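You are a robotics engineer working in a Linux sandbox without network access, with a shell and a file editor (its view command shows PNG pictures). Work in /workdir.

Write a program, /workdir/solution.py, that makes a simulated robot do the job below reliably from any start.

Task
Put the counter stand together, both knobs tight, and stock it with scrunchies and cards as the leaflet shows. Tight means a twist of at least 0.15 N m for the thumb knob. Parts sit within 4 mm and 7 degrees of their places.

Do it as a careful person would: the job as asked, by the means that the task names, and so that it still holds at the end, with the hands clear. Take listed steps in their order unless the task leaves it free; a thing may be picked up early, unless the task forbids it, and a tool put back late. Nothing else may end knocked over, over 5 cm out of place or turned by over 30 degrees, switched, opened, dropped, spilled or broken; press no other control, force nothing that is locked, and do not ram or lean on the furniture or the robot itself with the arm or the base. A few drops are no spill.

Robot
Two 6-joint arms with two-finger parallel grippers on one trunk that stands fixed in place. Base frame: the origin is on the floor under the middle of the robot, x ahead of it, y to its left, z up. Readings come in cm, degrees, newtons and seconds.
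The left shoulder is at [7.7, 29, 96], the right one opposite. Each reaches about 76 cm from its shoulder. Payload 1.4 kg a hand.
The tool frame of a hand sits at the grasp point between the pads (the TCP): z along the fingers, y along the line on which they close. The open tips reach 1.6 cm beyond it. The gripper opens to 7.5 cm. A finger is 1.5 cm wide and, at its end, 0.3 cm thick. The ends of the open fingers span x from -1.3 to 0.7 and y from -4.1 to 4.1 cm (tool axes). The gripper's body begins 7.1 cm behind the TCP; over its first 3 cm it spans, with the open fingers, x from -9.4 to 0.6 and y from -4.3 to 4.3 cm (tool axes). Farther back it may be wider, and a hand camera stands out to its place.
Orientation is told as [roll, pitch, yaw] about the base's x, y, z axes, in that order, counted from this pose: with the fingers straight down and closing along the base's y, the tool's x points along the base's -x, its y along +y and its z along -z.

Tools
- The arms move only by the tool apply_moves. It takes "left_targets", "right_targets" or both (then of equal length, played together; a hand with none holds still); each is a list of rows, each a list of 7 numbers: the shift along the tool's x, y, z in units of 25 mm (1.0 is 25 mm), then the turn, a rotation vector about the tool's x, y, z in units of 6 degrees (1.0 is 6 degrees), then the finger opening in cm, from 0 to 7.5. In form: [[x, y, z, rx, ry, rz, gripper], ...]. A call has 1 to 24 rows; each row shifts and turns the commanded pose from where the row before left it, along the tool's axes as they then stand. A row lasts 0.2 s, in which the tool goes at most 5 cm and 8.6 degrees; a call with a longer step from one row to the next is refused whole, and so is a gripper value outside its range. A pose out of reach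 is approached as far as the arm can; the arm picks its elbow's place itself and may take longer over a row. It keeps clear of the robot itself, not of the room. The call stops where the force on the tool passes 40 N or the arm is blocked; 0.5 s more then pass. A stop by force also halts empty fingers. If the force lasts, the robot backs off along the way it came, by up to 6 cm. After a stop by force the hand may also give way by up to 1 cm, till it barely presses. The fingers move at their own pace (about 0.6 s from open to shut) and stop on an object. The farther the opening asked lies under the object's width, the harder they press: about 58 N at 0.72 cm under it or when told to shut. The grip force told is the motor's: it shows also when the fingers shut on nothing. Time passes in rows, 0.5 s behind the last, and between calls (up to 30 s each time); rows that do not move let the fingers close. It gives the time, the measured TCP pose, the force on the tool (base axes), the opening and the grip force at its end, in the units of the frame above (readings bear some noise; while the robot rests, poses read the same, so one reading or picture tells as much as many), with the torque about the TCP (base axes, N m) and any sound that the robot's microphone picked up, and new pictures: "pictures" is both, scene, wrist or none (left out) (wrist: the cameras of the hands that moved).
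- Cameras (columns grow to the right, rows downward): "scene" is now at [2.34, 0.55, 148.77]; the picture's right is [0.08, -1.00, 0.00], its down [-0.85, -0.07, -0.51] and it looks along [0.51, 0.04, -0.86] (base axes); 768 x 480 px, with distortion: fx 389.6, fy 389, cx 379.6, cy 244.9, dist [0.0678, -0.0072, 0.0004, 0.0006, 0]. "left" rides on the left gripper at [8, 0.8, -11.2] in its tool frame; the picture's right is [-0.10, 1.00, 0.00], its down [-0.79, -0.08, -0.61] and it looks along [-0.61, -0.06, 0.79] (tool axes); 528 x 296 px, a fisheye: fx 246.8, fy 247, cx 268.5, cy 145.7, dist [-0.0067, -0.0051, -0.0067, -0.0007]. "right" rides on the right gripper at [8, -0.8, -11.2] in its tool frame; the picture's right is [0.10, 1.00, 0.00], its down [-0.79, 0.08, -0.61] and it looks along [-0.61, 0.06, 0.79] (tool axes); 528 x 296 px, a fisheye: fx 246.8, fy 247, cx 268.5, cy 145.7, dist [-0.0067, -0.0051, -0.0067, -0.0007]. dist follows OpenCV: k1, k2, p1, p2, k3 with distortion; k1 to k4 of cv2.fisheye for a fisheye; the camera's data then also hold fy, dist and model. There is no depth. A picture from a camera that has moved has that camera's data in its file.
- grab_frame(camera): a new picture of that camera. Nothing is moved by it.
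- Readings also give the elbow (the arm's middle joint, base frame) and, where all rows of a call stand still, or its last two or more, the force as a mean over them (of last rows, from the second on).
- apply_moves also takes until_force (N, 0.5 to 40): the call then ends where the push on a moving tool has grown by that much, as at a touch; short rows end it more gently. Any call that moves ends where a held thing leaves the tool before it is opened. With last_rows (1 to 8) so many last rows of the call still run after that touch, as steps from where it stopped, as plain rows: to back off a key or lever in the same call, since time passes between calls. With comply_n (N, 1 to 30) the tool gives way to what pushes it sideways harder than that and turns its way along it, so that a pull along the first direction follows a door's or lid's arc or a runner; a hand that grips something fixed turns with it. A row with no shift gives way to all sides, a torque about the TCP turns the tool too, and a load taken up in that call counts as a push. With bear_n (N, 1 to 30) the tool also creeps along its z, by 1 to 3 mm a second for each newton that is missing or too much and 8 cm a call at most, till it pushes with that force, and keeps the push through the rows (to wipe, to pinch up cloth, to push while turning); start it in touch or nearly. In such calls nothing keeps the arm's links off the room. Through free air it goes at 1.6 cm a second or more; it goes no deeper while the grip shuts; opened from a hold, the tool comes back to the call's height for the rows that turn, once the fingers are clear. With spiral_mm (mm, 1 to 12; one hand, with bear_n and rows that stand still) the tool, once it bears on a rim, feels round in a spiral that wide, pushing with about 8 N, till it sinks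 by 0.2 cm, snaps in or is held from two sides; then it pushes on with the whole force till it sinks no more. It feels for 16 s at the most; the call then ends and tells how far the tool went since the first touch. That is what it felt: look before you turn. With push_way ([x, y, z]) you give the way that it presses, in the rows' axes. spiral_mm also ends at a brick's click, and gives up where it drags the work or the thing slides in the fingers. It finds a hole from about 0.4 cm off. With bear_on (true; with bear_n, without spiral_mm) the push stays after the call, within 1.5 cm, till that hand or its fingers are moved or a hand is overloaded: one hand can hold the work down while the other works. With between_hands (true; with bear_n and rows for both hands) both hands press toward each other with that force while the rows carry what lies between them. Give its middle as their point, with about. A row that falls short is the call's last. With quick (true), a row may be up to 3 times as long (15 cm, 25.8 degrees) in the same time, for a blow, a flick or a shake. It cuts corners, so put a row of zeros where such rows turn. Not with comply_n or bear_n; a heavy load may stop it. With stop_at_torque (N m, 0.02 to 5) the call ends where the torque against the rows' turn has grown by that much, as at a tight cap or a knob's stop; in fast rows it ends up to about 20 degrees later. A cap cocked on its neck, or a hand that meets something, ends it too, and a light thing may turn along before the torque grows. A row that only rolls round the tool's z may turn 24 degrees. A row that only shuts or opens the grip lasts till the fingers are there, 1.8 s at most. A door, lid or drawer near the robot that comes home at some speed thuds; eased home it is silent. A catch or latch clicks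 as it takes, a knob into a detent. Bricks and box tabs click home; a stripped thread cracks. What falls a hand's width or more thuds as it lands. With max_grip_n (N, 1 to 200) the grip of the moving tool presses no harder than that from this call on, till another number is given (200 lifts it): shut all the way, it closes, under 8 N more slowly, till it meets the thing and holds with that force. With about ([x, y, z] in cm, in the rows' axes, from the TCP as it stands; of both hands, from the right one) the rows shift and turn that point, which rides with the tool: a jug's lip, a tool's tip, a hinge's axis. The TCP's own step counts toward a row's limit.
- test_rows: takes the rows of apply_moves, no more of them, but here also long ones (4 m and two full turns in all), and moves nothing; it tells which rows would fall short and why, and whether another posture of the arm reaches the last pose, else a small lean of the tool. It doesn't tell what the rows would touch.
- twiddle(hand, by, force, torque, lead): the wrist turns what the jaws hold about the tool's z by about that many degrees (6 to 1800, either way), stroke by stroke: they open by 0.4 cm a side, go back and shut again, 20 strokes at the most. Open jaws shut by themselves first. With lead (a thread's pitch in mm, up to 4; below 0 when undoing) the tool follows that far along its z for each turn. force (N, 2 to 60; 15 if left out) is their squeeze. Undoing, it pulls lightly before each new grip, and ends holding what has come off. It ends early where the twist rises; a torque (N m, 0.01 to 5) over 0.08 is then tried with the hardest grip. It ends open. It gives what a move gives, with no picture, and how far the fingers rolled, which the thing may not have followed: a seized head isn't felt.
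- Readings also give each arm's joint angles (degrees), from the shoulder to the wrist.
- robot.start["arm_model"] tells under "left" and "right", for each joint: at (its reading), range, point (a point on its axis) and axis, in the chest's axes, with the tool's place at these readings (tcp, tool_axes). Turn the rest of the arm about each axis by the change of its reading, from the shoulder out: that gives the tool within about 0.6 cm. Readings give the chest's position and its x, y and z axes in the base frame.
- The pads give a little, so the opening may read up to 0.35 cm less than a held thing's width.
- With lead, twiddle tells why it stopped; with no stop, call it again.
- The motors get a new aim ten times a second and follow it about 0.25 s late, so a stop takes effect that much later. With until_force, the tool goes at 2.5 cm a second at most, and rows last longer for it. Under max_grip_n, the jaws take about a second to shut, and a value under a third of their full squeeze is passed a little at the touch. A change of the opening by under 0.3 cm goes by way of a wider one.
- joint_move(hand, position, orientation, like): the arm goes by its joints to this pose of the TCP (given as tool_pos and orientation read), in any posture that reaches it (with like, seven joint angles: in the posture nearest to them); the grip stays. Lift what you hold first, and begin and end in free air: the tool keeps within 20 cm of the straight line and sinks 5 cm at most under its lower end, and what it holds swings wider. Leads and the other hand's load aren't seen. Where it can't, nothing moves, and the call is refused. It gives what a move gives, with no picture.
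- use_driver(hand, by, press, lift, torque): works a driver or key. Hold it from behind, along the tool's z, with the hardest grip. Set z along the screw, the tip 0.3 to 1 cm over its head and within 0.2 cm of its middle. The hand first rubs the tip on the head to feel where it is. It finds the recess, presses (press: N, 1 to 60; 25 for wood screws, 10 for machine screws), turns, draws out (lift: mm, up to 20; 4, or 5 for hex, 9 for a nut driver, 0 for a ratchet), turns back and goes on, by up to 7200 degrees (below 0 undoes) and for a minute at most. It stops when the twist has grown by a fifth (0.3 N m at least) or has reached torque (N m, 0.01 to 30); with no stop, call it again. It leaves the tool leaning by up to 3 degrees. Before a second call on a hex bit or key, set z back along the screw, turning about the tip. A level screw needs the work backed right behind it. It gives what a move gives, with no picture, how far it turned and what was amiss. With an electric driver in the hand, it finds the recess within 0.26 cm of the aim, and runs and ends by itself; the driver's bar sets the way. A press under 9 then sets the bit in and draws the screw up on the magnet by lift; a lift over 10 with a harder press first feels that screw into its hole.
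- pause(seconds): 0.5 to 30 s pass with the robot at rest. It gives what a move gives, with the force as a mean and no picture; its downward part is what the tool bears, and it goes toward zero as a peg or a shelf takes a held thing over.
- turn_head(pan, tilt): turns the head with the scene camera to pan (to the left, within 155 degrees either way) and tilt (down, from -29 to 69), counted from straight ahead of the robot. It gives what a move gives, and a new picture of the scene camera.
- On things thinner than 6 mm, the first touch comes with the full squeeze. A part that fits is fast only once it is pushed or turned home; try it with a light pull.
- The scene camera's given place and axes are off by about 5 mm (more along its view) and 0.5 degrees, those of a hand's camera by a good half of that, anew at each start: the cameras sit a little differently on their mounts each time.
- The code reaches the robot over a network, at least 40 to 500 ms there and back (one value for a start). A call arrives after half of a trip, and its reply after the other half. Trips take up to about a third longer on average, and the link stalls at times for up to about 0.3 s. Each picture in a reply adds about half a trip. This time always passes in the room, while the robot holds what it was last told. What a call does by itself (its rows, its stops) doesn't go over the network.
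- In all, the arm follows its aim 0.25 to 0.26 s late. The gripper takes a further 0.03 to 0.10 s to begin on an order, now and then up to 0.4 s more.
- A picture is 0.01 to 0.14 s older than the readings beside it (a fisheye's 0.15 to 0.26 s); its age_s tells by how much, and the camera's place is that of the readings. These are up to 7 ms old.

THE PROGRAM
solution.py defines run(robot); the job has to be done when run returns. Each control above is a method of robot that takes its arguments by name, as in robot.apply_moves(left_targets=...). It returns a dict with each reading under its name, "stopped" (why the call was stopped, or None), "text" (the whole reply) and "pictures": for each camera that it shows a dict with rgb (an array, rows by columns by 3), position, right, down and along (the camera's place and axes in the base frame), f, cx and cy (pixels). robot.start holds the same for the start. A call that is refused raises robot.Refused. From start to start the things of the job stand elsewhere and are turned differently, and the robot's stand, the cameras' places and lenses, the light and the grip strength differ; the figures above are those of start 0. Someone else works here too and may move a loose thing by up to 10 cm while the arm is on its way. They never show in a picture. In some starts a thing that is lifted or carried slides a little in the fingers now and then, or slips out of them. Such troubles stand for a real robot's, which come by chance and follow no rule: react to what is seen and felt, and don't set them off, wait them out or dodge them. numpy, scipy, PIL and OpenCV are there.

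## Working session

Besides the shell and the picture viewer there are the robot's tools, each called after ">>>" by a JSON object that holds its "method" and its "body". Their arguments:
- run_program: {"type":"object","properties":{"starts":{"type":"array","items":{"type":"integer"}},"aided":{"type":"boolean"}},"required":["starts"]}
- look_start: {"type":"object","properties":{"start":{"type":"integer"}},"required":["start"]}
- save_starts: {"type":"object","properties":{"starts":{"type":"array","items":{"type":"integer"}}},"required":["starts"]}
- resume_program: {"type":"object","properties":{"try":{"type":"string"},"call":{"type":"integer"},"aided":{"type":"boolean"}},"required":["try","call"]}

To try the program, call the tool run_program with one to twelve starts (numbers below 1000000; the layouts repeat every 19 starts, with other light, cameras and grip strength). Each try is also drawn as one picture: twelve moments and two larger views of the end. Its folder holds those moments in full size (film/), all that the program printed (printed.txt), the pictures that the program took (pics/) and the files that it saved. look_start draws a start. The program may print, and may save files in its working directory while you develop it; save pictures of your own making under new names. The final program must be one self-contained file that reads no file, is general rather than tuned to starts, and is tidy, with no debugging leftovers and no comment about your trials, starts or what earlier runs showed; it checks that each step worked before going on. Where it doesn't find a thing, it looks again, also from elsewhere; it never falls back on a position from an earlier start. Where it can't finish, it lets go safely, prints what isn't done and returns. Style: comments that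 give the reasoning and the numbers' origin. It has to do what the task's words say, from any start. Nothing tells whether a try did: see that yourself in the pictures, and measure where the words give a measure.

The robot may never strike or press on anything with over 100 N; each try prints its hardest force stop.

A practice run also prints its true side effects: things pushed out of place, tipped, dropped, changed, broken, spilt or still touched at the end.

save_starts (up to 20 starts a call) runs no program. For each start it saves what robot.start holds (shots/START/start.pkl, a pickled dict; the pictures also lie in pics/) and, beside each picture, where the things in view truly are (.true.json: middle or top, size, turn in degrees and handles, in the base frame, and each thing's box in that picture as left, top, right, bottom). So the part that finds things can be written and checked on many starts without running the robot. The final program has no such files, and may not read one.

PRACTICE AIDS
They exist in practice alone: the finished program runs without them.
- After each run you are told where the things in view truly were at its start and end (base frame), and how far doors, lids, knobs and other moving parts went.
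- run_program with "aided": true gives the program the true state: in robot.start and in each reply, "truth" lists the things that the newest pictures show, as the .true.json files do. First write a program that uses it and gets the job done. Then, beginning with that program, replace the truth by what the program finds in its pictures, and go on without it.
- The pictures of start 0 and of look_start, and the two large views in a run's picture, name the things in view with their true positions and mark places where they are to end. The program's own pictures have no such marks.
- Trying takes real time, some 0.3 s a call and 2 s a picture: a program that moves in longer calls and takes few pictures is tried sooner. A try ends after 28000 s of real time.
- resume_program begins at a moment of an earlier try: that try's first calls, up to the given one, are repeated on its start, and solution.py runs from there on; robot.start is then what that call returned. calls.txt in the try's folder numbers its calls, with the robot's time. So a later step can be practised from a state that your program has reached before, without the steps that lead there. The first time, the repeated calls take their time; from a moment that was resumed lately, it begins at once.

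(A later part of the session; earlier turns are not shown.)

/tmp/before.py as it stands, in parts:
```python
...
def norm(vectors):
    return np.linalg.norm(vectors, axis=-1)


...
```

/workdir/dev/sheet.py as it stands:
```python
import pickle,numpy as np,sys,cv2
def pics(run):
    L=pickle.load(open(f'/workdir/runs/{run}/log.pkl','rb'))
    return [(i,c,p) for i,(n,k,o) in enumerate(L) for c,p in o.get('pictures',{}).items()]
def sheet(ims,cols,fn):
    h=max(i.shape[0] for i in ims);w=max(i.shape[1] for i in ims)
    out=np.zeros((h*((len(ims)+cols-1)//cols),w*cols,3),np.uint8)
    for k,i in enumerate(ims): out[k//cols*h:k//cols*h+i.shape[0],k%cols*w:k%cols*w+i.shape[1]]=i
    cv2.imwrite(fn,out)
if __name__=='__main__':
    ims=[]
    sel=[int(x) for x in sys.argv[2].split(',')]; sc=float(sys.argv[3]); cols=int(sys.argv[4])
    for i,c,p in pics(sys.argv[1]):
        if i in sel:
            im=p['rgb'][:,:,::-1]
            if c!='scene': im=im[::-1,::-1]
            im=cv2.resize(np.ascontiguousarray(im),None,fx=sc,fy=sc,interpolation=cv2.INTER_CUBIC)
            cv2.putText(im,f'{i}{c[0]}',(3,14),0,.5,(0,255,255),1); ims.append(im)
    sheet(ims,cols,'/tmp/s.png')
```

>>> {"method": "run_program", "body": {"starts": [144,145,146,147,148,149,150,151,152,153,154,155]}}

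```text
start 144: the program ran to its end; ended at 2115 s after 1045 calls; force stops 0; side effects: none; picture: runs/062_start144/film.png
truly, at the start (base frame, cm): stand plinth middle [58.8, -0.4, 75.3], turned -92.0 degrees; stand upright middle [31.7, 17.4, 74.8], turned 87.0 degrees; scrunchie post middle [45.8, 17.8, 78.4], turned -91.0 degrees; stand upright middle [38.5, 16.1, 74.8], turned 106.0 degrees; scrunchie post middle [47.7, 3.7, 78.4], turned -94.0 degrees; hook rail middle [40.6, -9.7, 75.3], turned -90.0 degrees; header card middle [57.7, -32.9, 77.6], turned -87.0 degrees; hang card middle [49.4, -37.6, 78.8], turned -87.0 degrees; hang card middle [42.3, -29.6, 78.8], turned -87.0 degrees; hang card middle [42.8, -38.0, 78.8], turned -87.0 degrees; hang card middle [48.9, -29.2, 78.8], turned -87.0 degrees; stand scrunchie middle [39.9, 30.2, 74.7], turned 70.0 degrees; stand scrunchie middle [64.8, 26.3, 74.7], turned 3.0 degrees; stand scrunchie middle [71.3, 41.8, 74.7], turned 74.0 degrees; stand scrunchie middle [36.9, 45.4, 74.7], turned -39.0 degrees; stand scrunchie middle [54.4, 48.5, 74.7], turned -121.0 degrees
truly, at the end (base frame, cm): stand plinth middle [41.0, 3.1, 75.3], turned -89.0 degrees; stand upright middle [43.6, 14.7, 83.4], turned -1.0 degrees; scrunchie post middle [38.9, 20.6, 79.2], turned -90.0 degrees; stand upright middle [44.1, -8.4, 83.4], turned -2.0 degrees; scrunchie post middle [39.6, -14.5, 79.2], turned -111.0 degrees; hook rail middle [41.1, 3.1, 90.9], turned -89.0 degrees; header card middle [43.8, 3.2, 94.2], turned -89.0 degrees; hang card middle [39.4, 10.9, 87.9], turned -89.0 degrees; hang card middle [39.4, 5.6, 87.9], turned -90.0 degrees; hang card middle [39.6, 0.5,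 87.9], turned -89.0 degrees; hang card middle [39.8, -4.7, 87.9], turned -89.0 degrees; stand scrunchie middle [39.0, 20.4, 77.3], turned 26.0 degrees; stand scrunchie middle [39.0, 20.5, 78.7], turned -14.0 degrees; stand scrunchie middle [39.6, -14.4, 80.1], turned 30.0 degrees; stand scrunchie middle [39.7, -14.5, 77.3], turned -100.0 degrees; stand scrunchie middle [39.8, -14.7, 78.7], turned -168.0 degrees
The left pink knob is tight at 0.31 N m.
The right pink knob is tight at 0.28 N m.
The stand is built and stocked.

start 145: the program ran to its end; ended at 1892 s after 1050 calls; force stops 0; side effects: none; picture: runs/062_start145/film.png
truly, at the start (base frame, cm): stand plinth middle [56.7, 12.6, 75.3], turned -92.0 degrees; stand upright middle [29.4, 26.4, 74.8], turned 79.0 degrees; scrunchie post middle [47.1, 28.8, 78.4], turned -72.0 degrees; stand upright middle [37.8, 28.9, 74.8], turned 78.0 degrees; scrunchie post middle [40.2, 17.1, 78.4], turned -83.0 degrees; hook rail middle [33.6, -0.4, 75.3], turned -113.0 degrees; header card middle [65.9, -24.8, 77.6], turned -60.0 degrees; hang card middle [60.5, -32.7, 78.8], turned -60.0 degrees; hang card middle [50.6, -28.8, 78.8], turned -60.0 degrees; hang card middle [54.8, -36.0, 78.8], turned -60.0 degrees; hang card middle [56.3, -25.5, 78.8], turned -60.0 degrees; stand scrunchie middle [60.4, 62.6, 74.7], turned 63.0 degrees; stand scrunchie middle [56.2, 39.2, 74.7], turned -3.0 degrees; stand scrunchie middle [67.3, 50.6, 74.7], turned 103.0 degrees; stand scrunchie middle [42.9, 58.4, 74.7], turned 6.0 degrees; stand scrunchie middle [55.9, 52.0, 74.7], turned -137.0 degrees
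truly, at the end (base frame, cm): stand plinth middle [41.6, 3.2, 75.3], turned -90.0 degrees; stand upright middle [44.5, 14.7, 83.4], turned -3.0 degrees; scrunchie post middle [39.7, -14.4, 79.2], turned -106.0 degrees; stand upright middle [44.3, -8.3, 83.4], turned -3.0 degrees; scrunchie post middle [39.9, 20.8, 79.2], turned -91.0 degrees; hook rail middle [41.7, 3.3, 90.9], turned -90.0 degrees; header card middle [44.4, 3.3, 94.2], turned -90.0 degrees; hang card middle [40.5, 11.1, 87.9], turned -91.0 degrees; hang card middle [40.4, 5.9, 87.9], turned -90.0 degrees; hang card middle [40.3, 0.7, 87.9], turned -90.0 degrees; hang card middle [40.1, -4.5, 87.9], turned -90.0 degrees; stand scrunchie middle [39.8, 20.8, 77.3], turned 21.0 degrees; stand scrunchie middle [39.9, 20.9, 78.7], turned -34.0 degrees; stand scrunchie middle [39.8, -14.3, 80.1], turned 42.0 degrees; stand scrunchie middle [39.8, -14.1, 77.3], turned -68.0 degrees; stand scrunchie middle [39.8, -14.3, 78.7], turned 162.0 degrees
The left pink knob is tight at 0.31 N m.
The right pink knob is tight at 0.36 N m.
The stand is built and stocked.

start 146: the program ran to its end; ended at 1690 s after 984 calls; force stops 0; side effects: none; picture: runs/062_start146/film.png
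truly, at the start (base frame, cm): stand plinth middle [56.9, 2.8, 75.3], turned -92.0 degrees; stand upright middle [30.5, 21.2, 74.8], turned 100.0 degrees; scrunchie post middle [45.6, 24.4, 78.4], turned -59.0 degrees; stand upright middle [39.0, 22.3, 74.8], turned 95.0 degrees; scrunchie post middle [47.5, 15.3, 78.4], turned -110.0 degrees; hook rail middle [31.6, -4.8, 75.3], turned -71.0 degrees; header card middle [52.7, -30.1, 77.6], turned -95.0 degrees; hang card middle [43.7, -33.6, 78.8], turned -95.0 degrees; hang card middle [37.8, -24.7, 78.8], turned -95.0 degrees; hang card middle [37.1, -33.0, 78.8], turned -95.0 degrees; hang card middle [44.4, -25.2, 78.8], turned -95.0 degrees; stand scrunchie middle [50.4, 39.3, 74.7], turned -82.0 degrees; stand scrunchie middle [40.9, 40.1, 74.7], turned -173.0 degrees; stand scrunchie middle [67.8, 29.8, 74.7], turned 26.0 degrees; stand scrunchie middle [39.7, 52.0, 74.7], turned -35.0 degrees; stand scrunchie middle [51.1, 48.6, 74.7], turned -78.0 degrees
truly, at the end (base frame, cm): stand plinth middle [39.3, 3.6, 75.3], turned -91.0 degrees; stand upright middle [42.2, 15.1, 83.4], turned -4.0 degrees; scrunchie post middle [37.7, 21.2, 79.2], turned -81.0 degrees; stand upright middle [42.0, -7.9, 83.4], turned -4.0 degrees; scrunchie post middle [37.3, -14.0, 79.2], turned -134.0 degrees; hook rail middle [39.4, 3.7, 90.9], turned -90.0 degrees; header card middle [42.2, 3.6, 94.2], turned -91.0 degrees; hang card middle [38.1, 11.5, 87.9], turned -91.0 degrees; hang card middle [37.9, 6.3, 87.9], turned -91.0 degrees; hang card middle [37.9, 1.1, 87.9], turned -91.0 degrees; hang card middle [38.0, -4.1, 87.9], turned -91.0 degrees; stand scrunchie middle [37.7, 21.3, 77.3], turned -142.0 degrees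; stand scrunchie middle [37.7, 21.2, 78.7], turned 129.0 degrees; stand scrunchie middle [37.5, -14.0, 80.1], turned -1.0 degrees; stand scrunchie middle [37.4, -14.0, 77.3], turned -141.0 degrees; stand scrunchie middle [37.3, -13.9, 78.7], turned -138.0 degrees
Setback: the pink knob is not where it was.
The left pink knob is tight at 0.33 N m.
The right pink knob is tight at 0.28 N m.
The stand is built and stocked.

start 147: the program ran to its end; ended at 2040 s after 1019 calls; force stops 0; side effects: none; picture: runs/062_start147/film.png
truly, at the start (base frame, cm): stand plinth middle [58.1, 4.4, 75.3], turned -98.0 degrees; stand upright middle [30.5, 19.5, 74.8], turned 83.0 degrees; scrunchie post middle [42.4, 20.8, 78.4], turned -96.0 degrees; stand upright middle [38.2, 19.1, 74.8], turned 95.0 degrees; scrunchie post middle [45.0, 14.5, 78.4], turned -66.0 degrees; hook rail middle [36.1, -5.2, 75.3], turned 105.0 degrees; header card middle [62.3, -28.5, 77.6], turned -88.0 degrees; hang card middle [53.8, -33.0, 78.8], turned -88.0 degrees; hang card middle [46.9, -24.8, 78.8], turned -88.0 degrees; hang card middle [47.2, -33.2, 78.8], turned -88.0 degrees; hang card middle [53.5, -24.6, 78.8], turned -88.0 degrees; stand scrunchie middle [47.2, 33.8, 74.7], turned -174.0 degrees; stand scrunchie middle [52.1, 54.6, 74.7], turned -50.0 degrees; stand scrunchie middle [62.6, 49.0, 74.7], turned -114.0 degrees; stand scrunchie middle [35.7, 40.0, 74.7], turned 53.0 degrees; stand scrunchie middle [48.0, 42.9, 74.7], turned -13.0 degrees
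truly, at the end (base frame, cm): stand plinth middle [40.9, 3.1, 75.3], turned -94.0 degrees; stand upright middle [44.4, 14.4, 83.4], turned -6.0 degrees; scrunchie post middle [40.2, 20.8, 79.2], turned -93.0 degrees; stand upright middle [43.0, -8.5, 83.4], turned -6.0 degrees; scrunchie post middle [38.2, -14.3, 79.2], turned -80.0 degrees; hook rail middle [41.0, 3.2, 90.9], turned -93.0 degrees; header card middle [44.0, 2.9, 94.2], turned -93.0 degrees; hang card middle [40.1, 11.1, 87.9], turned -93.0 degrees; hang card middle [39.6, 5.9, 87.9], turned -93.0 degrees; hang card middle [39.3, 0.7, 87.9], turned -93.0 degrees; hang card middle [39.1, -4.6, 87.9], turned -94.0 degrees; stand scrunchie middle [40.0, 20.9, 77.3], turned 151.0 degrees; stand scrunchie middle [40.0, 20.7, 78.7], turned -99.0 degrees; stand scrunchie middle [38.6, -14.2, 80.1], turned -173.0 degrees; stand scrunchie middle [38.2, -14.4, 77.3], turned 0.0 degrees; stand scrunchie middle [38.4, -14.4, 78.7], turned -66.0 degrees
Setback: the pink knob is not where it was.
The left pink knob is tight at 0.29 N m.
The right pink knob is tight at 0.27 N m.
The stand is built and stocked.

start 148: the program ran to its end; ended at 1831 s after 1074 calls; force stops 0; side effects: none; picture: runs/062_start148/film.png
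truly, at the start (base frame, cm): stand plinth middle [63.8, 13.0, 75.3], turned -88.0 degrees; stand upright middle [36.2, 21.4, 74.8], turned 98.0 degrees; scrunchie post middle [54.3, 25.7, 78.4], turned -59.0 degrees; stand upright middle [44.7, 23.3, 74.8], turned 89.0 degrees; scrunchie post middle [53.0, 9.4, 78.4], turned -87.0 degrees; hook rail middle [42.1, -2.5, 75.3], turned -88.0 degrees; header card middle [68.4, -31.7, 77.6], turned -114.0 degrees; hang card middle [58.8, -31.9, 78.8], turned -114.0 degrees; hang card middle [56.2, -21.5, 78.8], turned -114.0 degrees; hang card middle [52.7, -29.2, 78.8], turned -114.0 degrees; hang card middle [62.2, -24.3, 78.8], turned -114.0 degrees; stand scrunchie middle [55.3, 43.5, 74.7], turned -65.0 degrees; stand scrunchie middle [37.7, 35.6, 74.7], turned -25.0 degrees; stand scrunchie middle [67.9, 43.6, 74.7], turned 6.0 degrees; stand scrunchie middle [47.8, 52.9, 74.7], turned -53.0 degrees; stand scrunchie middle [74.6, 59.0, 74.7], turned 5.0 degrees
truly, at the end (base frame, cm): stand plinth middle [39.9, 4.7, 75.3], turned -89.0 degrees; stand upright middle [42.5, 16.2, 83.4], turned -2.0 degrees; scrunchie post middle [37.9, 22.2, 79.2], turned -78.0 degrees; stand upright middle [42.8, -6.8, 83.4], turned -2.0 degrees; scrunchie post middle [38.3, -12.8, 79.2], turned -77.0 degrees; hook rail middle [39.9, 4.8, 90.9], turned -89.0 degrees; header card middle [42.4, 4.8, 94.2], turned -89.0 degrees; hang card middle [38.3, 12.6, 87.9], turned -89.0 degrees; hang card middle [38.5, 7.4, 87.9], turned -90.0 degrees; hang card middle [38.4, 2.2, 87.9], turned -90.0 degrees; hang card middle [38.7, -3.1, 87.9], turned -90.0 degrees; stand scrunchie middle [38.0, 22.2, 77.3], turned -93.0 degrees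; stand scrunchie middle [37.8, 22.2, 78.7], turned -83.0 degrees; stand scrunchie middle [38.4, -12.5, 80.1], turned -72.0 degrees; stand scrunchie middle [38.3, -12.9, 77.3], turned -159.0 degrees; stand scrunchie middle [38.3, -13.0, 78.7], turned -44.0 degrees
The left pink knob is tight at 0.27 N m.
The right pink knob is tight at 0.34 N m.
The stand is built and stocked.

start 149: the program ran to its end; ended at 1676 s after 1025 calls; force stops 0; side effects: none; picture: runs/062_start149/film.png
truly, at the start (base frame, cm): stand plinth middle [64.5, -5.6, 75.3], turned -92.0 degrees; stand upright middle [33.5, 4.1, 74.8], turned 97.0 degrees; scrunchie post middle [54.3, 7.3, 78.4], turned -97.0 degrees; stand upright middle [44.6, 9.4, 74.8], turned 97.0 degrees; scrunchie post middle [49.6, -3.2, 78.4], turned -61.0 degrees; hook rail middle [41.9, -19.6, 75.3], turned -87.0 degrees; header card middle [69.6, -43.2, 77.6], turned -105.0 degrees; hang card middle [60.2, -45.1, 78.8], turned -105.0 degrees; hang card middle [56.0, -35.3, 78.8], turned -105.0 degrees; hang card middle [53.8, -43.4, 78.8], turned -105.0 degrees; hang card middle [62.3, -37.0, 78.8], turned -105.0 degrees; stand scrunchie middle [58.6, 30.4, 74.7], turned 115.0 degrees; stand scrunchie middle [45.9, 28.5, 74.7], turned 168.0 degrees; stand scrunchie middle [73.4, 25.6, 74.7], turned -55.0 degrees; stand scrunchie middle [68.9, 41.0, 74.7], turned -155.0 degrees; stand scrunchie middle [44.0, 40.6, 74.7], turned 54.0 degrees
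truly, at the end (base frame, cm): stand plinth middle [40.6, 0.9, 75.3], turned -92.0 degrees; stand upright middle [43.7, 12.2, 83.4], turned -3.0 degrees; scrunchie post middle [39.3, 18.5, 79.2], turned -90.0 degrees; stand upright middle [43.1, -10.7, 83.4], turned -4.0 degrees; scrunchie post middle [38.3, -16.6, 79.2], turned -80.0 degrees; hook rail middle [40.7, 0.9, 90.9], turned -91.0 degrees; header card middle [43.4, 0.8, 94.2], turned -92.0 degrees; hang card middle [39.6, 8.7, 87.9], turned -91.0 degrees; hang card middle [39.3, 3.5, 87.9], turned -92.0 degrees; hang card middle [39.3, -1.6, 87.9], turned -91.0 degrees; hang card middle [39.5, -6.8, 87.9], turned -91.0 degrees; stand scrunchie middle [39.5, 18.4, 77.3], turned 84.0 degrees; stand scrunchie middle [39.3, 18.4, 78.7], turned 139.0 degrees; stand scrunchie middle [38.1, -16.3, 80.1], turned -89.0 degrees; stand scrunchie middle [38.4, -16.7, 77.3], turned 157.0 degrees; stand scrunchie middle [38.3, -16.7, 78.7], turned 3.0 degrees
The left pink knob is tight at 0.32 N m.
The right pink knob is tight at 0.28 N m.
The stand is built and stocked.

start 150: the program ran to its end; ended at 1655 s after 997 calls; force stops 0; side effects: none; picture: runs/062_start150/film.png
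truly, at the start (base frame, cm): stand plinth middle [59.2, 15.3, 75.3], turned -86.0 degrees; stand upright middle [31.1, 34.5, 74.8], turned 70.0 degrees; scrunchie post middle [47.8, 34.9, 78.4], turned -62.0 degrees; stand upright middle [39.5, 25.7, 74.8], turned 85.0 degrees; scrunchie post middle [45.1, 20.1, 78.4], turned -55.0 degrees; hook rail middle [35.7, 2.4, 75.3], turned -140.0 degrees; header card middle [64.2, -19.5, 77.6], turned -92.0 degrees; hang card middle [55.4, -23.4, 78.8], turned -92.0 degrees; hang card middle [49.1, -14.8, 78.8], turned -92.0 degrees; hang card middle [48.8, -23.2, 78.8], turned -92.0 degrees; hang card middle [55.7, -15.0, 78.8], turned -92.0 degrees; stand scrunchie middle [46.6, 61.8, 74.7], turned 77.0 degrees; stand scrunchie middle [34.0, 50.3, 74.7], turned 167.0 degrees; stand scrunchie middle [56.6, 42.4, 74.7], turned 101.0 degrees; stand scrunchie middle [55.7, 57.6, 74.7], turned -167.0 degrees; stand scrunchie middle [71.0, 45.8, 74.7], turned 91.0 degrees
truly, at the end (base frame, cm): stand plinth middle [38.5, 3.3, 75.3], turned -89.0 degrees; stand upright middle [41.5, -8.2, 83.4], turned -2.0 degrees; scrunchie post middle [37.3, -14.3, 79.2], turned -89.0 degrees; stand upright middle [41.2, 14.9, 83.4], turned -1.0 degrees; scrunchie post middle [36.5, 20.9, 79.2], turned -61.0 degrees; hook rail middle [38.7, 3.3, 90.9], turned -89.0 degrees; header card middle [41.4, 3.4, 94.2], turned -89.0 degrees; hang card middle [37.3, 11.1, 87.9], turned -89.0 degrees; hang card middle [37.1, 5.9, 87.9], turned -87.0 degrees; hang card middle [37.3, 0.8, 87.9], turned -89.0 degrees; hang card middle [37.4, -4.5, 87.9], turned -89.0 degrees; stand scrunchie middle [36.4, 20.8, 77.3], turned 18.0 degrees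; stand scrunchie middle [36.6, 20.8, 78.7], turned 109.0 degrees; stand scrunchie middle [37.7, -14.4, 80.1], turned -50.0 degrees; stand scrunchie middle [37.4, -14.2, 77.3], turned 116.0 degrees; stand scrunchie middle [37.5, -14.4, 78.7], turned 9.0 degrees
The left pink knob is tight at 0.34 N m.
The right pink knob is tight at 0.31 N m.
The stand is built and stocked.

start 151: the program ran to its end; ended at 1702 s after 1041 calls; force stops 0; side effects: none; picture: runs/062_start151/film.png
truly, at the start (base frame, cm): stand plinth middle [59.7, -0.5, 75.3], turned -89.0 degrees; stand upright middle [29.0, 10.9, 74.8], turned 78.0 degrees; scrunchie post middle [48.2, 4.2, 78.4], turned -86.0 degrees; stand upright middle [37.4, 14.8, 74.8], turned 80.0 degrees; scrunchie post middle [48.3, 8.4, 78.4], turned -86.0 degrees; hook rail middle [38.3, -10.0, 75.3], turned -90.0 degrees; header card middle [56.6, -35.6, 77.6], turned -88.0 degrees; hang card middle [48.1, -40.2, 78.8], turned -88.0 degrees; hang card middle [41.2, -32.1, 78.8], turned -88.0 degrees; hang card middle [41.5, -40.5, 78.8], turned -88.0 degrees; hang card middle [47.8, -31.8, 78.8], turned -88.0 degrees; stand scrunchie middle [37.2, 42.2, 74.7], turned 72.0 degrees; stand scrunchie middle [73.0, 25.0, 74.7], turned 152.0 degrees; stand scrunchie middle [33.7, 29.9, 74.7], turned 168.0 degrees; stand scrunchie middle [63.0, 36.5, 74.7], turned -173.0 degrees; stand scrunchie middle [47.3, 29.8, 74.7], turned -111.0 degrees
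truly, at the end (base frame, cm): stand plinth middle [40.7, 1.9, 75.3], turned -89.0 degrees; stand upright middle [43.4, 13.4, 83.4], turned -2.0 degrees; scrunchie post middle [39.1, -15.7, 79.2], turned -104.0 degrees; stand upright middle [43.6, -9.6, 83.4], turned -2.0 degrees; scrunchie post middle [38.8, 19.4, 79.2], turned -66.0 degrees; hook rail middle [40.9, 2.0, 90.9], turned -90.0 degrees; header card middle [43.4, 2.1, 94.2], turned -90.0 degrees; hang card middle [39.4, 9.8, 87.9], turned -90.0 degrees; hang card middle [39.6, 4.6, 87.9], turned -89.0 degrees; hang card middle [39.6, -0.6, 87.9], turned -90.0 degrees; hang card middle [39.5, -5.8, 87.9], turned -89.0 degrees; stand scrunchie middle [38.6, 19.7, 77.3], turned 18.0 degrees; stand scrunchie middle [38.7, 19.5, 78.7], turned -2.0 degrees; stand scrunchie middle [38.9, -15.6, 80.1], turned 124.0 degrees; stand scrunchie middle [39.1, -15.5, 77.3], turned -163.0 degrees; stand scrunchie middle [38.8, -15.6, 78.7], turned 157.0 degrees
The left pink knob is tight at 0.27 N m.
The right pink knob is tight at 0.26 N m.
The stand is built and stocked.

start 152: the program ran to its end; ended at 1977 s after 1070 calls; force stops 1, the hardest at 40 N; side effects: none; picture: runs/062_start152/film.png
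truly, at the start (base frame, cm): stand plinth middle [60.6, -7.7, 75.3], turned 87.0 degrees; stand upright middle [32.7, 9.7, 74.8], turned 90.0 degrees; scrunchie post middle [51.2, 9.9, 78.4], turned -93.0 degrees; stand upright middle [37.0, 8.2, 74.8], turned 96.0 degrees; scrunchie post middle [46.0, 3.3, 78.4], turned -109.0 degrees; hook rail middle [41.1, -15.8, 75.3], turned 90.0 degrees; header card middle [63.6, -38.5, 77.6], turned -90.0 degrees; hang card middle [55.0, -42.7, 78.8], turned -90.0 degrees; hang card middle [48.4, -34.3, 78.8], turned -90.0 degrees; hang card middle [48.4, -42.7, 78.8], turned -90.0 degrees; hang card middle [55.0, -34.3, 78.8], turned -90.0 degrees; stand scrunchie middle [46.4, 35.9, 74.7], turned -6.0 degrees; stand scrunchie middle [37.8, 26.1, 74.7], turned 178.0 degrees; stand scrunchie middle [69.0, 26.1, 74.7], turned 18.0 degrees; stand scrunchie middle [38.4, 41.0, 74.7], turned -4.0 degrees; stand scrunchie middle [55.5, 38.7, 74.7], turned 59.0 degrees
truly, at the end (base frame, cm): stand plinth middle [39.9, -0.4, 75.3], turned -86.0 degrees; stand upright middle [42.0, 11.3, 83.4], turned -179.0 degrees; scrunchie post middle [39.2, -18.0, 79.2], turned 171.0 degrees; stand upright middle [43.4, -11.7, 83.4], turned -179.0 degrees; scrunchie post middle [37.0, 17.1, 79.2], turned 30.0 degrees; hook rail middle [40.0, -0.4, 90.9], turned -86.0 degrees; header card middle [43.0, -0.3, 94.2], turned -86.0 degrees; hang card middle [38.2, 7.3, 87.9], turned -87.0 degrees; hang card middle [38.7, 2.1, 87.9], turned -88.0 degrees; hang card middle [39.0, -3.0, 87.9], turned -87.0 degrees; hang card middle [39.2, -8.3, 87.9], turned -86.0 degrees; stand scrunchie middle [37.2, 17.0, 77.3], turned -47.0 degrees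; stand scrunchie middle [37.2, 17.0, 78.7], turned 163.0 degrees; stand scrunchie middle [39.6, -18.1, 80.1], turned -27.0 degrees; stand scrunchie middle [39.6, -18.1, 77.3], turned -49.0 degrees; stand scrunchie middle [39.3, -17.9, 78.7], turned 30.0 degrees
The left pink knob is tight at 0.28 N m.
The right pink knob is tight at 0.33 N m.
The stand is built and stocked.

start 153: the program ran to its end; ended at 2058 s after 1021 calls; force stops 0; side effects: none; picture: runs/062_start153/film.png
truly, at the start (base frame, cm): stand plinth middle [65.7, 3.4, 75.3], turned -88.0 degrees; stand upright middle [36.8, 13.7, 74.8], turned 108.0 degrees; scrunchie post middle [50.6, 20.1, 78.4], turned -70.0 degrees; stand upright middle [43.8, 18.0, 74.8], turned 90.0 degrees; scrunchie post middle [49.4, 10.3, 78.4], turned -94.0 degrees; hook rail middle [43.7, -4.3, 75.3], turned -2.0 degrees; header card middle [63.8, -36.0, 77.6], turned -118.0 degrees; hang card middle [54.2, -35.7, 78.8], turned -118.0 degrees; hang card middle [52.3, -25.2, 78.8], turned -118.0 degrees; hang card middle [48.4, -32.7, 78.8], turned -118.0 degrees; hang card middle [58.1, -28.3, 78.8], turned -118.0 degrees; stand scrunchie middle [50.3, 26.8, 74.7], turned -162.0 degrees; stand scrunchie middle [78.1, 31.4, 74.7], turned -84.0 degrees; stand scrunchie middle [56.9, 43.5, 74.7], turned -158.0 degrees; stand scrunchie middle [62.9, 57.4, 74.7], turned -128.0 degrees; stand scrunchie middle [36.9, 41.4, 74.7], turned -145.0 degrees
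truly, at the end (base frame, cm): stand plinth middle [40.6, 2.9, 75.3], turned -90.0 degrees; stand upright middle [43.3, 14.3, 83.4], turned -2.0 degrees; scrunchie post middle [38.8, 20.5, 79.2], turned -64.0 degrees; stand upright middle [43.4, -8.6, 83.4], turned -2.0 degrees; scrunchie post middle [38.8, -14.7, 79.2], turned -130.0 degrees; hook rail middle [40.7, 2.9, 90.9], turned -90.0 degrees; header card middle [43.4, 2.8, 94.2], turned -90.0 degrees; hang card middle [39.2, 10.8, 87.9], turned -90.0 degrees; hang card middle [39.2, 5.5, 87.9], turned -89.0 degrees; hang card middle [39.5, 0.3, 87.9], turned -89.0 degrees; hang card middle [39.4, -4.9, 87.9], turned -90.0 degrees; stand scrunchie middle [39.1, 20.3, 77.3], turned 155.0 degrees; stand scrunchie middle [39.2, 20.5, 78.7], turned -87.0 degrees; stand scrunchie middle [38.6, -14.6, 80.1], turned 155.0 degrees; stand scrunchie middle [39.1, -14.8, 77.3], turned 164.0 degrees; stand scrunchie middle [39.0, -15.0, 78.7], turned 173.0 degrees
The left pink knob is tight at 0.27 N m.
The right pink knob is tight at 0.27 N m.
The stand is built and stocked.

start 154: the program ran to its end; ended at 1948 s after 1027 calls; force stops 0; side effects: none; picture: runs/062_start154/film.png
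truly, at the start (base frame, cm): stand plinth middle [58.5, 2.9, 75.3], turned -91.0 degrees; stand upright middle [34.8, 21.4, 74.8], turned 108.0 degrees; scrunchie post middle [48.4, 18.4, 78.4], turned -80.0 degrees; stand upright middle [42.7, 19.6, 74.8], turned 81.0 degrees; scrunchie post middle [49.3, 8.5, 78.4], turned -81.0 degrees; hook rail middle [43.8, -7.4, 75.3], turned -89.0 degrees; header card middle [56.9, -30.8, 77.6], turned -89.0 degrees; hang card middle [48.4, -35.1, 78.8], turned -89.0 degrees; hang card middle [41.6, -26.9, 78.8], turned -89.0 degrees; hang card middle [41.8, -35.3, 78.8], turned -89.0 degrees; hang card middle [48.2, -26.7, 78.8], turned -89.0 degrees; stand scrunchie middle [56.2, 52.5, 74.7], turned -40.0 degrees; stand scrunchie middle [38.3, 36.2, 74.7], turned -157.0 degrees; stand scrunchie middle [71.6, 34.3, 74.7], turned -112.0 degrees; stand scrunchie middle [46.5, 48.5, 74.7], turned -1.0 degrees; stand scrunchie middle [73.7, 47.8, 74.7], turned -117.0 degrees
truly, at the end (base frame, cm): stand plinth middle [41.8, 1.8, 75.3], turned -90.0 degrees; stand upright middle [44.7, 13.3, 83.4], turned -3.0 degrees; scrunchie post middle [40.1, 19.4, 79.2], turned -90.0 degrees; stand upright middle [44.6, -9.7, 83.4], turned -3.0 degrees; scrunchie post middle [40.0, -15.8, 79.2], turned -106.0 degrees; hook rail middle [42.0, 1.9, 90.9], turned -90.0 degrees; header card middle [44.9, 1.8, 94.2], turned -90.0 degrees; hang card middle [40.5, 9.7, 87.9], turned -90.0 degrees; hang card middle [40.5, 4.5, 87.9], turned -89.0 degrees; hang card middle [40.6, -0.7, 87.9], turned -90.0 degrees; hang card middle [40.6, -5.9, 87.9], turned -90.0 degrees; stand scrunchie middle [40.1, 19.3, 77.3], turned -87.0 degrees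; stand scrunchie middle [39.8, 19.3, 78.7], turned 158.0 degrees; stand scrunchie middle [39.7, -15.6, 80.1], turned -142.0 degrees; stand scrunchie middle [40.0, -15.7, 77.3], turned -62.0 degrees; stand scrunchie middle [40.3, -16.0, 78.7], turned -169.0 degrees
The left pink knob is tight at 0.31 N m.
The right pink knob is tight at 0.28 N m.
The stand is built and stocked.

start 155: the program ran to its end; ended at 1792 s after 1032 calls; force stops 0; side effects: none; picture: runs/062_start155/film.png
truly, at the start (base frame, cm): stand plinth middle [56.0, 2.4, 75.3], turned -95.0 degrees; stand upright middle [32.3, 23.2, 74.8], turned 78.0 degrees; scrunchie post middle [44.7, 18.7, 78.4], turned -111.0 degrees; stand upright middle [39.0, 19.1, 74.8], turned 96.0 degrees; scrunchie post middle [45.0, 10.7, 78.4], turned -70.0 degrees; hook rail middle [38.2, -5.1, 75.3], turned -88.0 degrees; header card middle [58.6, -28.5, 77.6], turned -90.0 degrees; hang card middle [50.0, -32.7, 78.8], turned -90.0 degrees; hang card middle [43.4, -24.3, 78.8], turned -90.0 degrees; hang card middle [43.4, -32.7, 78.8], turned -90.0 degrees; hang card middle [50.0, -24.3, 78.8], turned -90.0 degrees; stand scrunchie middle [44.6, 43.5, 74.7], turned -29.0 degrees; stand scrunchie middle [50.6, 54.4, 74.7], turned 131.0 degrees; stand scrunchie middle [56.1, 37.4, 74.7], turned 177.0 degrees; stand scrunchie middle [29.7, 42.1, 74.7], turned 87.0 degrees; stand scrunchie middle [78.3, 32.1, 74.7], turned -22.0 degrees
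truly, at the end (base frame, cm): stand plinth middle [40.6, 2.7, 75.3], turned -93.0 degrees; stand upright middle [42.8, -8.9, 83.4], turned -6.0 degrees; scrunchie post middle [39.6, 20.4, 79.2], turned -113.0 degrees; stand upright middle [43.9, 14.1, 83.4], turned -5.0 degrees; scrunchie post middle [38.0, -14.7, 79.2], turned -75.0 degrees; hook rail middle [40.7, 2.8, 90.9], turned -93.0 degrees; header card middle [43.2, 2.6, 94.2], turned -93.0 degrees; hang card middle [39.6, 10.7, 87.9], turned -94.0 degrees; hang card middle [39.2, 5.5, 87.9], turned -93.0 degrees; hang card middle [39.1, 0.3, 87.9], turned -93.0 degrees; hang card middle [38.9, -4.9, 87.9], turned -94.0 degrees; stand scrunchie middle [39.7, 20.3, 77.3], turned -109.0 degrees; stand scrunchie middle [39.8, 20.4, 78.7], turned 84.0 degrees; stand scrunchie middle [38.1, -14.7, 80.1], turned 128.0 degrees; stand scrunchie middle [37.9, -14.7, 77.3], turned -36.0 degrees; stand scrunchie middle [38.3, -14.7, 78.7], turned -40.0 degrees
Setback: the purple scrunchie is not where it was.
The left pink knob is tight at 0.26 N m.
The right pink knob is tight at 0.28 N m.
The stand is built and stocked.
```

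```bash
cd /workdir/dev; cp ../solution.py final_062.py.txt; cat ends.py; python3 ends.py '062*'; ls ../runs/062_start152; grep -n -i "stop" ../runs/062_start152/calls.txt | grep -v -i "stop_at" | head
```

```text
"""last head picture of each run, cropped to the stand"""
import sys,glob,cv2,numpy as np
from sheet import sheet
ims=[]
for d in sorted(glob.glob('/workdir/runs/'+sys.argv[1])):
    im=cv2.imread(sorted(glob.glob(d+'/pics/*_scene.png'),key=lambda f:int(f.split('/')[-1].split('_')[0]))[-1])
    im=cv2.resize(im[205:425,210:640],None,fx=1.2,fy=1.2,interpolation=cv2.INTER_CUBIC); cv2.putText(im,d.split('start')[1],(3,16),0,.6,(0,255,255),2); ims.append(im)
sheet(ims,3,'/tmp/s.png')
calls.txt
film
film.png
pics
printed.txt
solution.py
```

View /tmp/s.png

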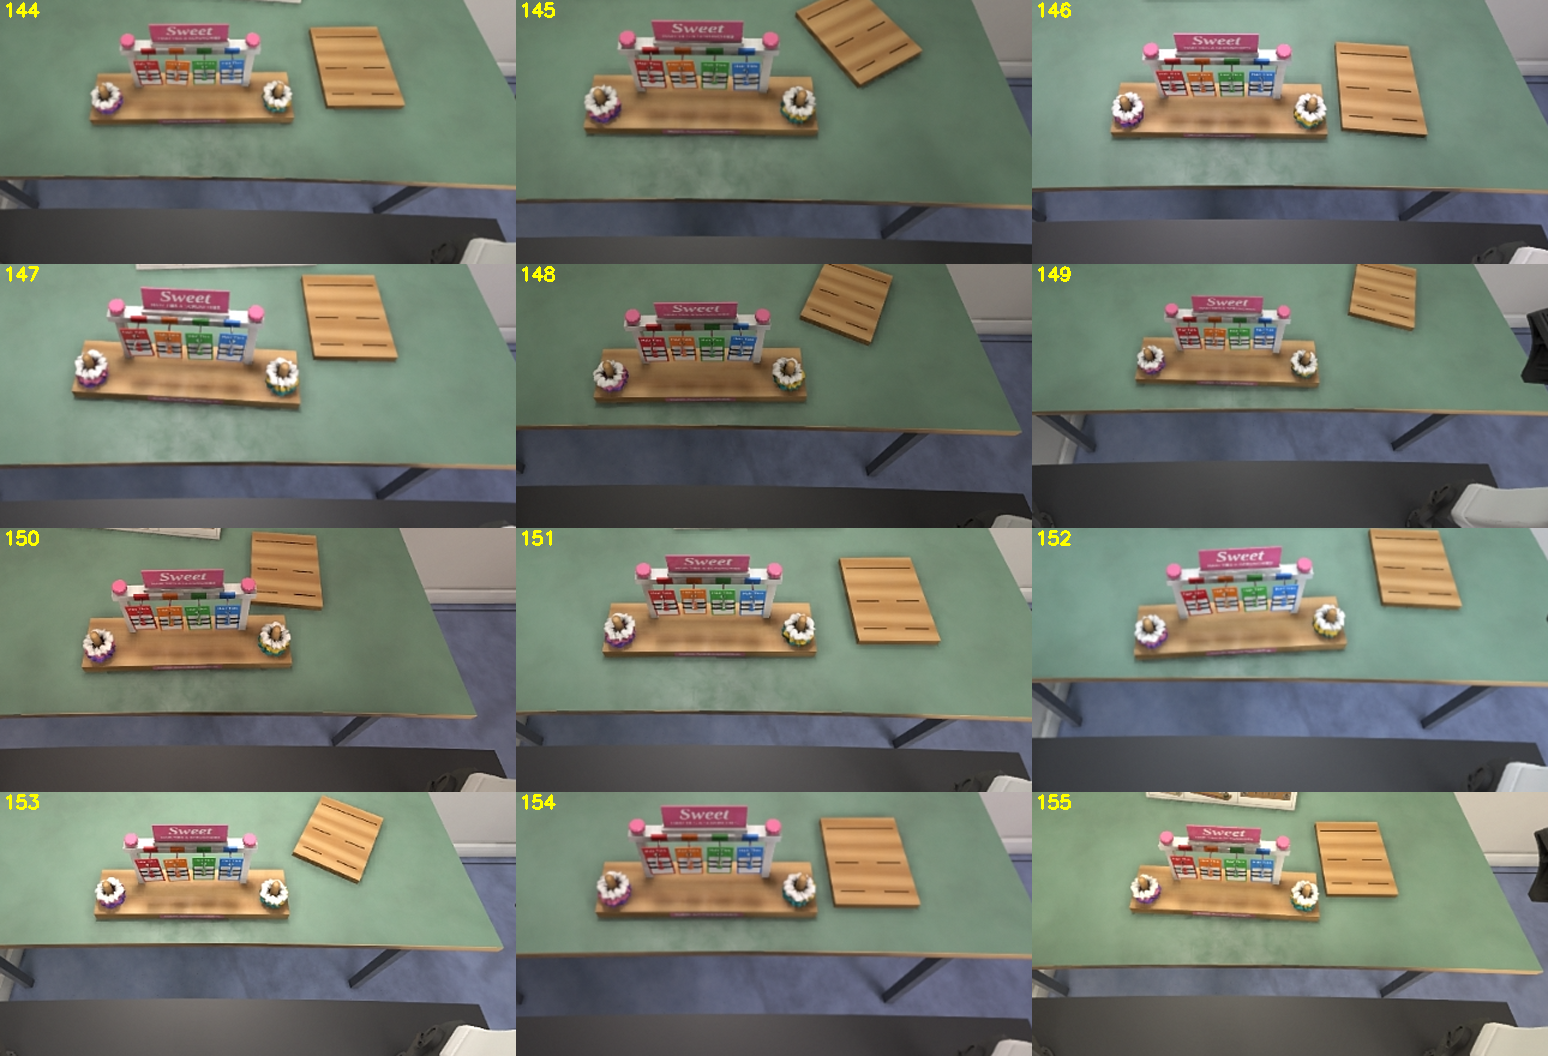

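```bash
cd /workdir/dev; cat > /tmp/m62.py <<'E'
import numpy as np
# start: postL, postR, uprightL, uprightR, rail, header, cards x4, scrunchies L2, R3
D={
144:[(38.9,20.6),(39.6,-14.5),(43.6,14.7),(44.1,-8.4),(41.1,3.1),(43.8,3.2),(39.4,10.9),(39.4,5.6),(39.6,.5),(39.8,-4.7),(39.0,20.4),(39.0,20.5),(39.6,-14.4),(39.7,-14.5),(39.8,-14.7)],
145:[(39.9,20.8),(39.7,-14.4),(44.5,14.7),(44.3,-8.3),(41.7,3.3),(44.4,3.3),(40.5,11.1),(40.4,5.9),(40.3,.7),(40.1,-4.5),(39.8,20.8),(39.9,20.9),(39.8,-14.3),(39.8,-14.1),(39.8,-14.3)],
146:[(37.7,21.2),(37.3,-14.0),(42.2,15.1),(42.0,-7.9),(39.4,3.7),(42.2,3.6),(38.1,11.5),(37.9,6.3),(37.9,1.1),(38.0,-4.1),(37.7,21.3),(37.7,21.2),(37.5,-14.0),(37.4,-14.0),(37.3,-13.9)],
147:[(40.2,20.8),(38.2,-14.3),(44.4,14.4),(43.0,-8.5),(41.0,3.2),(44.0,2.9),(40.1,11.1),(39.6,5.9),(39.3,.7),(39.1,-4.6),(40.0,20.9),(40.0,20.7),(38.6,-14.2),(38.2,-14.4),(38.4,-14.4)],
148:[(37.9,22.2),(38.3,-12.8),(42.5,16.2),(42.8,-6.8),(39.9,4.8),(42.4,4.8),(38.3,12.6),(38.5,7.4),(38.4,2.2),(38.7,-3.1),(38.0,22.2),(37.8,22.2),(38.4,-12.5),(38.3,-12.9),(38.3,-13.0)],
149:[(39.3,18.5),(38.3,-16.6),(43.7,12.2),(43.1,-10.7),(40.7,.9),(43.4,.8),(39.6,8.7),(39.3,3.5),(39.3,-1.6),(39.5,-6.8),(39.5,18.4),(39.3,18.4),(38.1,-16.3),(38.4,-16.7),(38.3,-16.7)],
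150:[(36.5,20.9),(37.3,-14.3),(41.2,14.9),(41.5,-8.2),(38.7,3.3),(41.4,3.4),(37.3,11.1),(37.1,5.9),(37.3,.8),(37.4,-4.5),(36.4,20.8),(36.6,20.8),(37.7,-14.4),(37.4,-14.2),(37.5,-14.4)],
151:[(38.8,19.4),(39.1,-15.7),(43.4,13.4),(43.6,-9.6),(40.9,2.0),(43.4,2.1),(39.4,9.8),(39.6,4.6),(39.6,-.6),(39.5,-5.8),(38.6,19.7),(38.7,19.5),(38.9,-15.6),(39.1,-15.5),(38.8,-15.6)],
152:[(37.0,17.1),(39.2,-18.0),(42.0,11.3),(43.4,-11.7),(40.0,-.4),(43.0,-.3),(38.2,7.3),(38.7,2.1),(39.0,-3.0),(39.2,-8.3),(37.2,17.0),(37.2,17.0),(39.6,-18.1),(39.6,-18.1),(39.3,-17.9)],
153:[(38.8,20.5),(38.8,-14.7),(43.3,14.3),(43.4,-8.6),(40.7,2.9),(43.4,2.8),(39.2,10.8),(39.2,5.5),(39.5,.3),(39.4,-4.9),(39.1,20.3),(39.2,20.5),(38.6,-14.6),(39.1,-14.8),(39.0,-15.0)],
154:[(40.1,19.4),(40.0,-15.8),(44.7,13.3),(44.6,-9.7),(42.0,1.9),(44.9,1.8),(40.5,9.7),(40.5,4.5),(40.6,-.7),(40.6,-5.9),(40.1,19.3),(39.8,19.3),(39.7,-15.6),(40.0,-15.7),(40.3,-16.0)],
155:[(39.6,20.4),(38.0,-14.7),(43.9,14.1),(42.8,-8.9),(40.7,2.8),(43.2,2.6),(39.6,10.7),(39.2,5.5),(39.1,.3),(38.9,-4.9),(39.7,20.3),(39.8,20.4),(38.1,-14.7),(37.9,-14.7),(38.3,-14.7)]}
allc=[]
for s,p in D.items():
    p=np.array(p); mid=(p[2]+p[3])/2; y=(p[2]-p[3])+(p[0]-p[1]); y/=np.linalg.norm(y); x=np.array([y[1],-y[0]])
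    L=(p-mid)@np.c_[x,y]
    sc=np.r_[np.linalg.norm(p[10:12]-p[0],axis=1),np.linalg.norm(p[12:]-p[1],axis=1)]
    allc+=list(L[6:10,0])
    print(s,'header',L[5].round(2),'cards x',L[6:10,0].round(2),'y',(L[6:10,1]-[7.8,2.6,-2.6,-7.8]).round(2),'scr',sc.round(2))
print(np.mean(allc),np.std(allc),min(allc),max(allc))
E
python3 /tmp/m62.py; head -5 ../runs/062_start152/calls.txt; grep -n -i "force\|block" ../runs/062_start152/calls.txt | head; grep -n "def thread" -A45 p80_job.py
```

```text
144 header [-0.05  0.05] cards x [-4.29 -4.4  -4.3  -4.21] y [ 0.04 -0.06  0.04  0.04] scr [0.22 0.14 0.1  0.1  0.28]
145 header [-0.   0.1] cards x [-3.95 -4.02 -4.08 -4.25] y [0.07 0.07 0.07 0.07] scr [0.1  0.1  0.14 0.32 0.14]
146 header [0.1 0. ] cards x [-4.08 -4.23 -4.17 -4.02] y [0.06 0.06 0.06 0.06] scr [0.1 0.  0.2 0.1 0.1]
147 header [ 0.3  -0.03] cards x [-4.07 -4.27 -4.26 -4.15] y [ 0.13  0.11  0.1  -0.01] scr [0.22 0.22 0.41 0.1  0.22]
148 header [-0.25  0.1 ] cards x [-4.25 -4.12 -4.28 -4.04] y [0.15 0.15 0.15 0.05] scr [0.1  0.1  0.32 0.1  0.2 ]
149 header [-0.    0.05] cards x [-4.02 -4.17 -4.03 -3.69] y [0.04 0.04 0.14 0.15] scr [0.22 0.1  0.36 0.14 0.1 ]
150 header [0.05 0.05] cards x [-3.9 -4.2 -4.1 -4.1] y [0.03 0.03 0.13 0.03] scr [0.14 0.14 0.41 0.14 0.22]
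151 header [-0.1  0.2] cards x [-4.03 -3.88 -3.92 -4.07] y [0.13 0.13 0.13 0.13] scr [0.36 0.14 0.22 0.2  0.32]
152 header [ 0.29 -0.12] cards x [-4.03 -3.85 -3.87 -3.99] y [-0.04 -0.06  0.03 -0.07] scr [0.22 0.22 0.41 0.41 0.14]
153 header [ 0.05 -0.05] cards x [-4.14 -4.15 -3.85 -3.96] y [0.16 0.06 0.06 0.06] scr [0.36 0.4  0.22 0.32 0.36]
154 header [0.25 0.  ] cards x [-4.18 -4.16 -4.04 -4.02] y [0.09 0.09 0.09 0.09] scr [0.1  0.32 0.36 0.1  0.36]
155 header [-0.15 -0.01] cards x [-4.12 -4.28 -4.14 -4.1 ] y [0.12 0.1  0.11 0.1 ] scr [0.14 0.2  0.1  0.1  0.3 ]
-4.092463587924777 0.141487637403129 -4.398549668979682 -3.6903202403139175
1 1.1 s joint_move
2 4.1 s apply_moves
3 5.1 s joint_move
4 7.2 s apply_moves
5 8.5 s turn_head
295:    def thread(self, place):
296-        """Lowers a scrunchie over its post, down onto the stack."""
297-        post = min(self.all("post"), key=lambda post: norm(post.centre - place.at[:3, 3]))
298-        above = post.local[2, 3] + POST_LENGTH - place.local[2, 3]
299-        arm, ring, seat = self.bring(place, (above + 2) * EZ)
300-        ring.loosen(ring.jolt(0.2, 3))
301-        self.look([arm], post, ring)
302-        arm.home_in(shift(z=above + 0.6) @ self.plinth.at @ seat @ inv(ring.local), within=0.15)
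303-        self.look([arm], post, ring)
304-        dbg('ring', rel(ring, self.plinth.at @ seat), arm.width)
305-        slant = arm.at[:3, 2] * (1, 1, 0)  # from slanting fingers it settles a millimetre or two ahead
306-        arm.line(pose(0.1 * EZ - 0.6 * norm(slant) * slant) @ self.plinth.at @ seat @ inv(ring.local), 0.5)
307-        dbg('down', rel(ring, self.plinth.at @ seat), arm.width)
308-        self.release(arm, self.plinth, 4 * EZ)
309-        ring.attach(self.plinth, seat, ring.sliding(seat, 0.2, 1, 0.1, 2))
310-        self.plinth.loosen(self.plinth.jolt(0.1, 0.3))
311-        if self.look([arm], ring) is False:
312-            raise self.lose(ring, "is not on its post")
313-        dbg('left', rel(ring, self.plinth.at @ seat))
314-
315-    def lay(self, place):
316-        """Lays the rail over both studs, which have half a millimetre to spare in its holes.
317-
318-        Rubbing about would find nothing, for the loose uprights sway along. So it pecks.
319-        """
320-        arm, rail, seat = self.bring(place, (STUD + 1.5) * EZ)
321-        holes = [(0, side * SQUARE_SOCKET[1], 0) for side in (1, -1)]
322-        uprights = [each for each in self.places if each.kind == "upright"]
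323-
324-        def over(up, aside=(0, 0)):
325-            return self.plinth.at @ seat @ shift(*aside, up) @ inv(rail.local)
326-
327-        def height(sway):
328-            """Looks how far the rail's higher end is above its seat."""
329-            for each in uprights:
330-                each.thing.attach(self.plinth, each.local, spread(0.02, sway))
331-            self.plinth.loosen(self.plinth.sliding(self.plinth.at, 0.05, 0.2, 0.05, 0.2))
332-            rail.loosen(rail.jolt(0.05, 2))
333-            if self.look(eyes, rail) is False:
334-                if arm.load:
335-                    raise Trouble("the rail sits badly in the fingers")
336-                raise self.lose(rail, "has come off the uprights")
337-            dbg('rail', rel(rail, self.plinth.at @ seat), tr('rail'))
338-            return put(inv(self.plinth.at @ seat) @ rail.at, holes)[:, 2].max()
339-
340-        far = max(uprights, key=lambda each: norm(each.at[:3, 3] - arm.linkage.base[:3, 3]))
```

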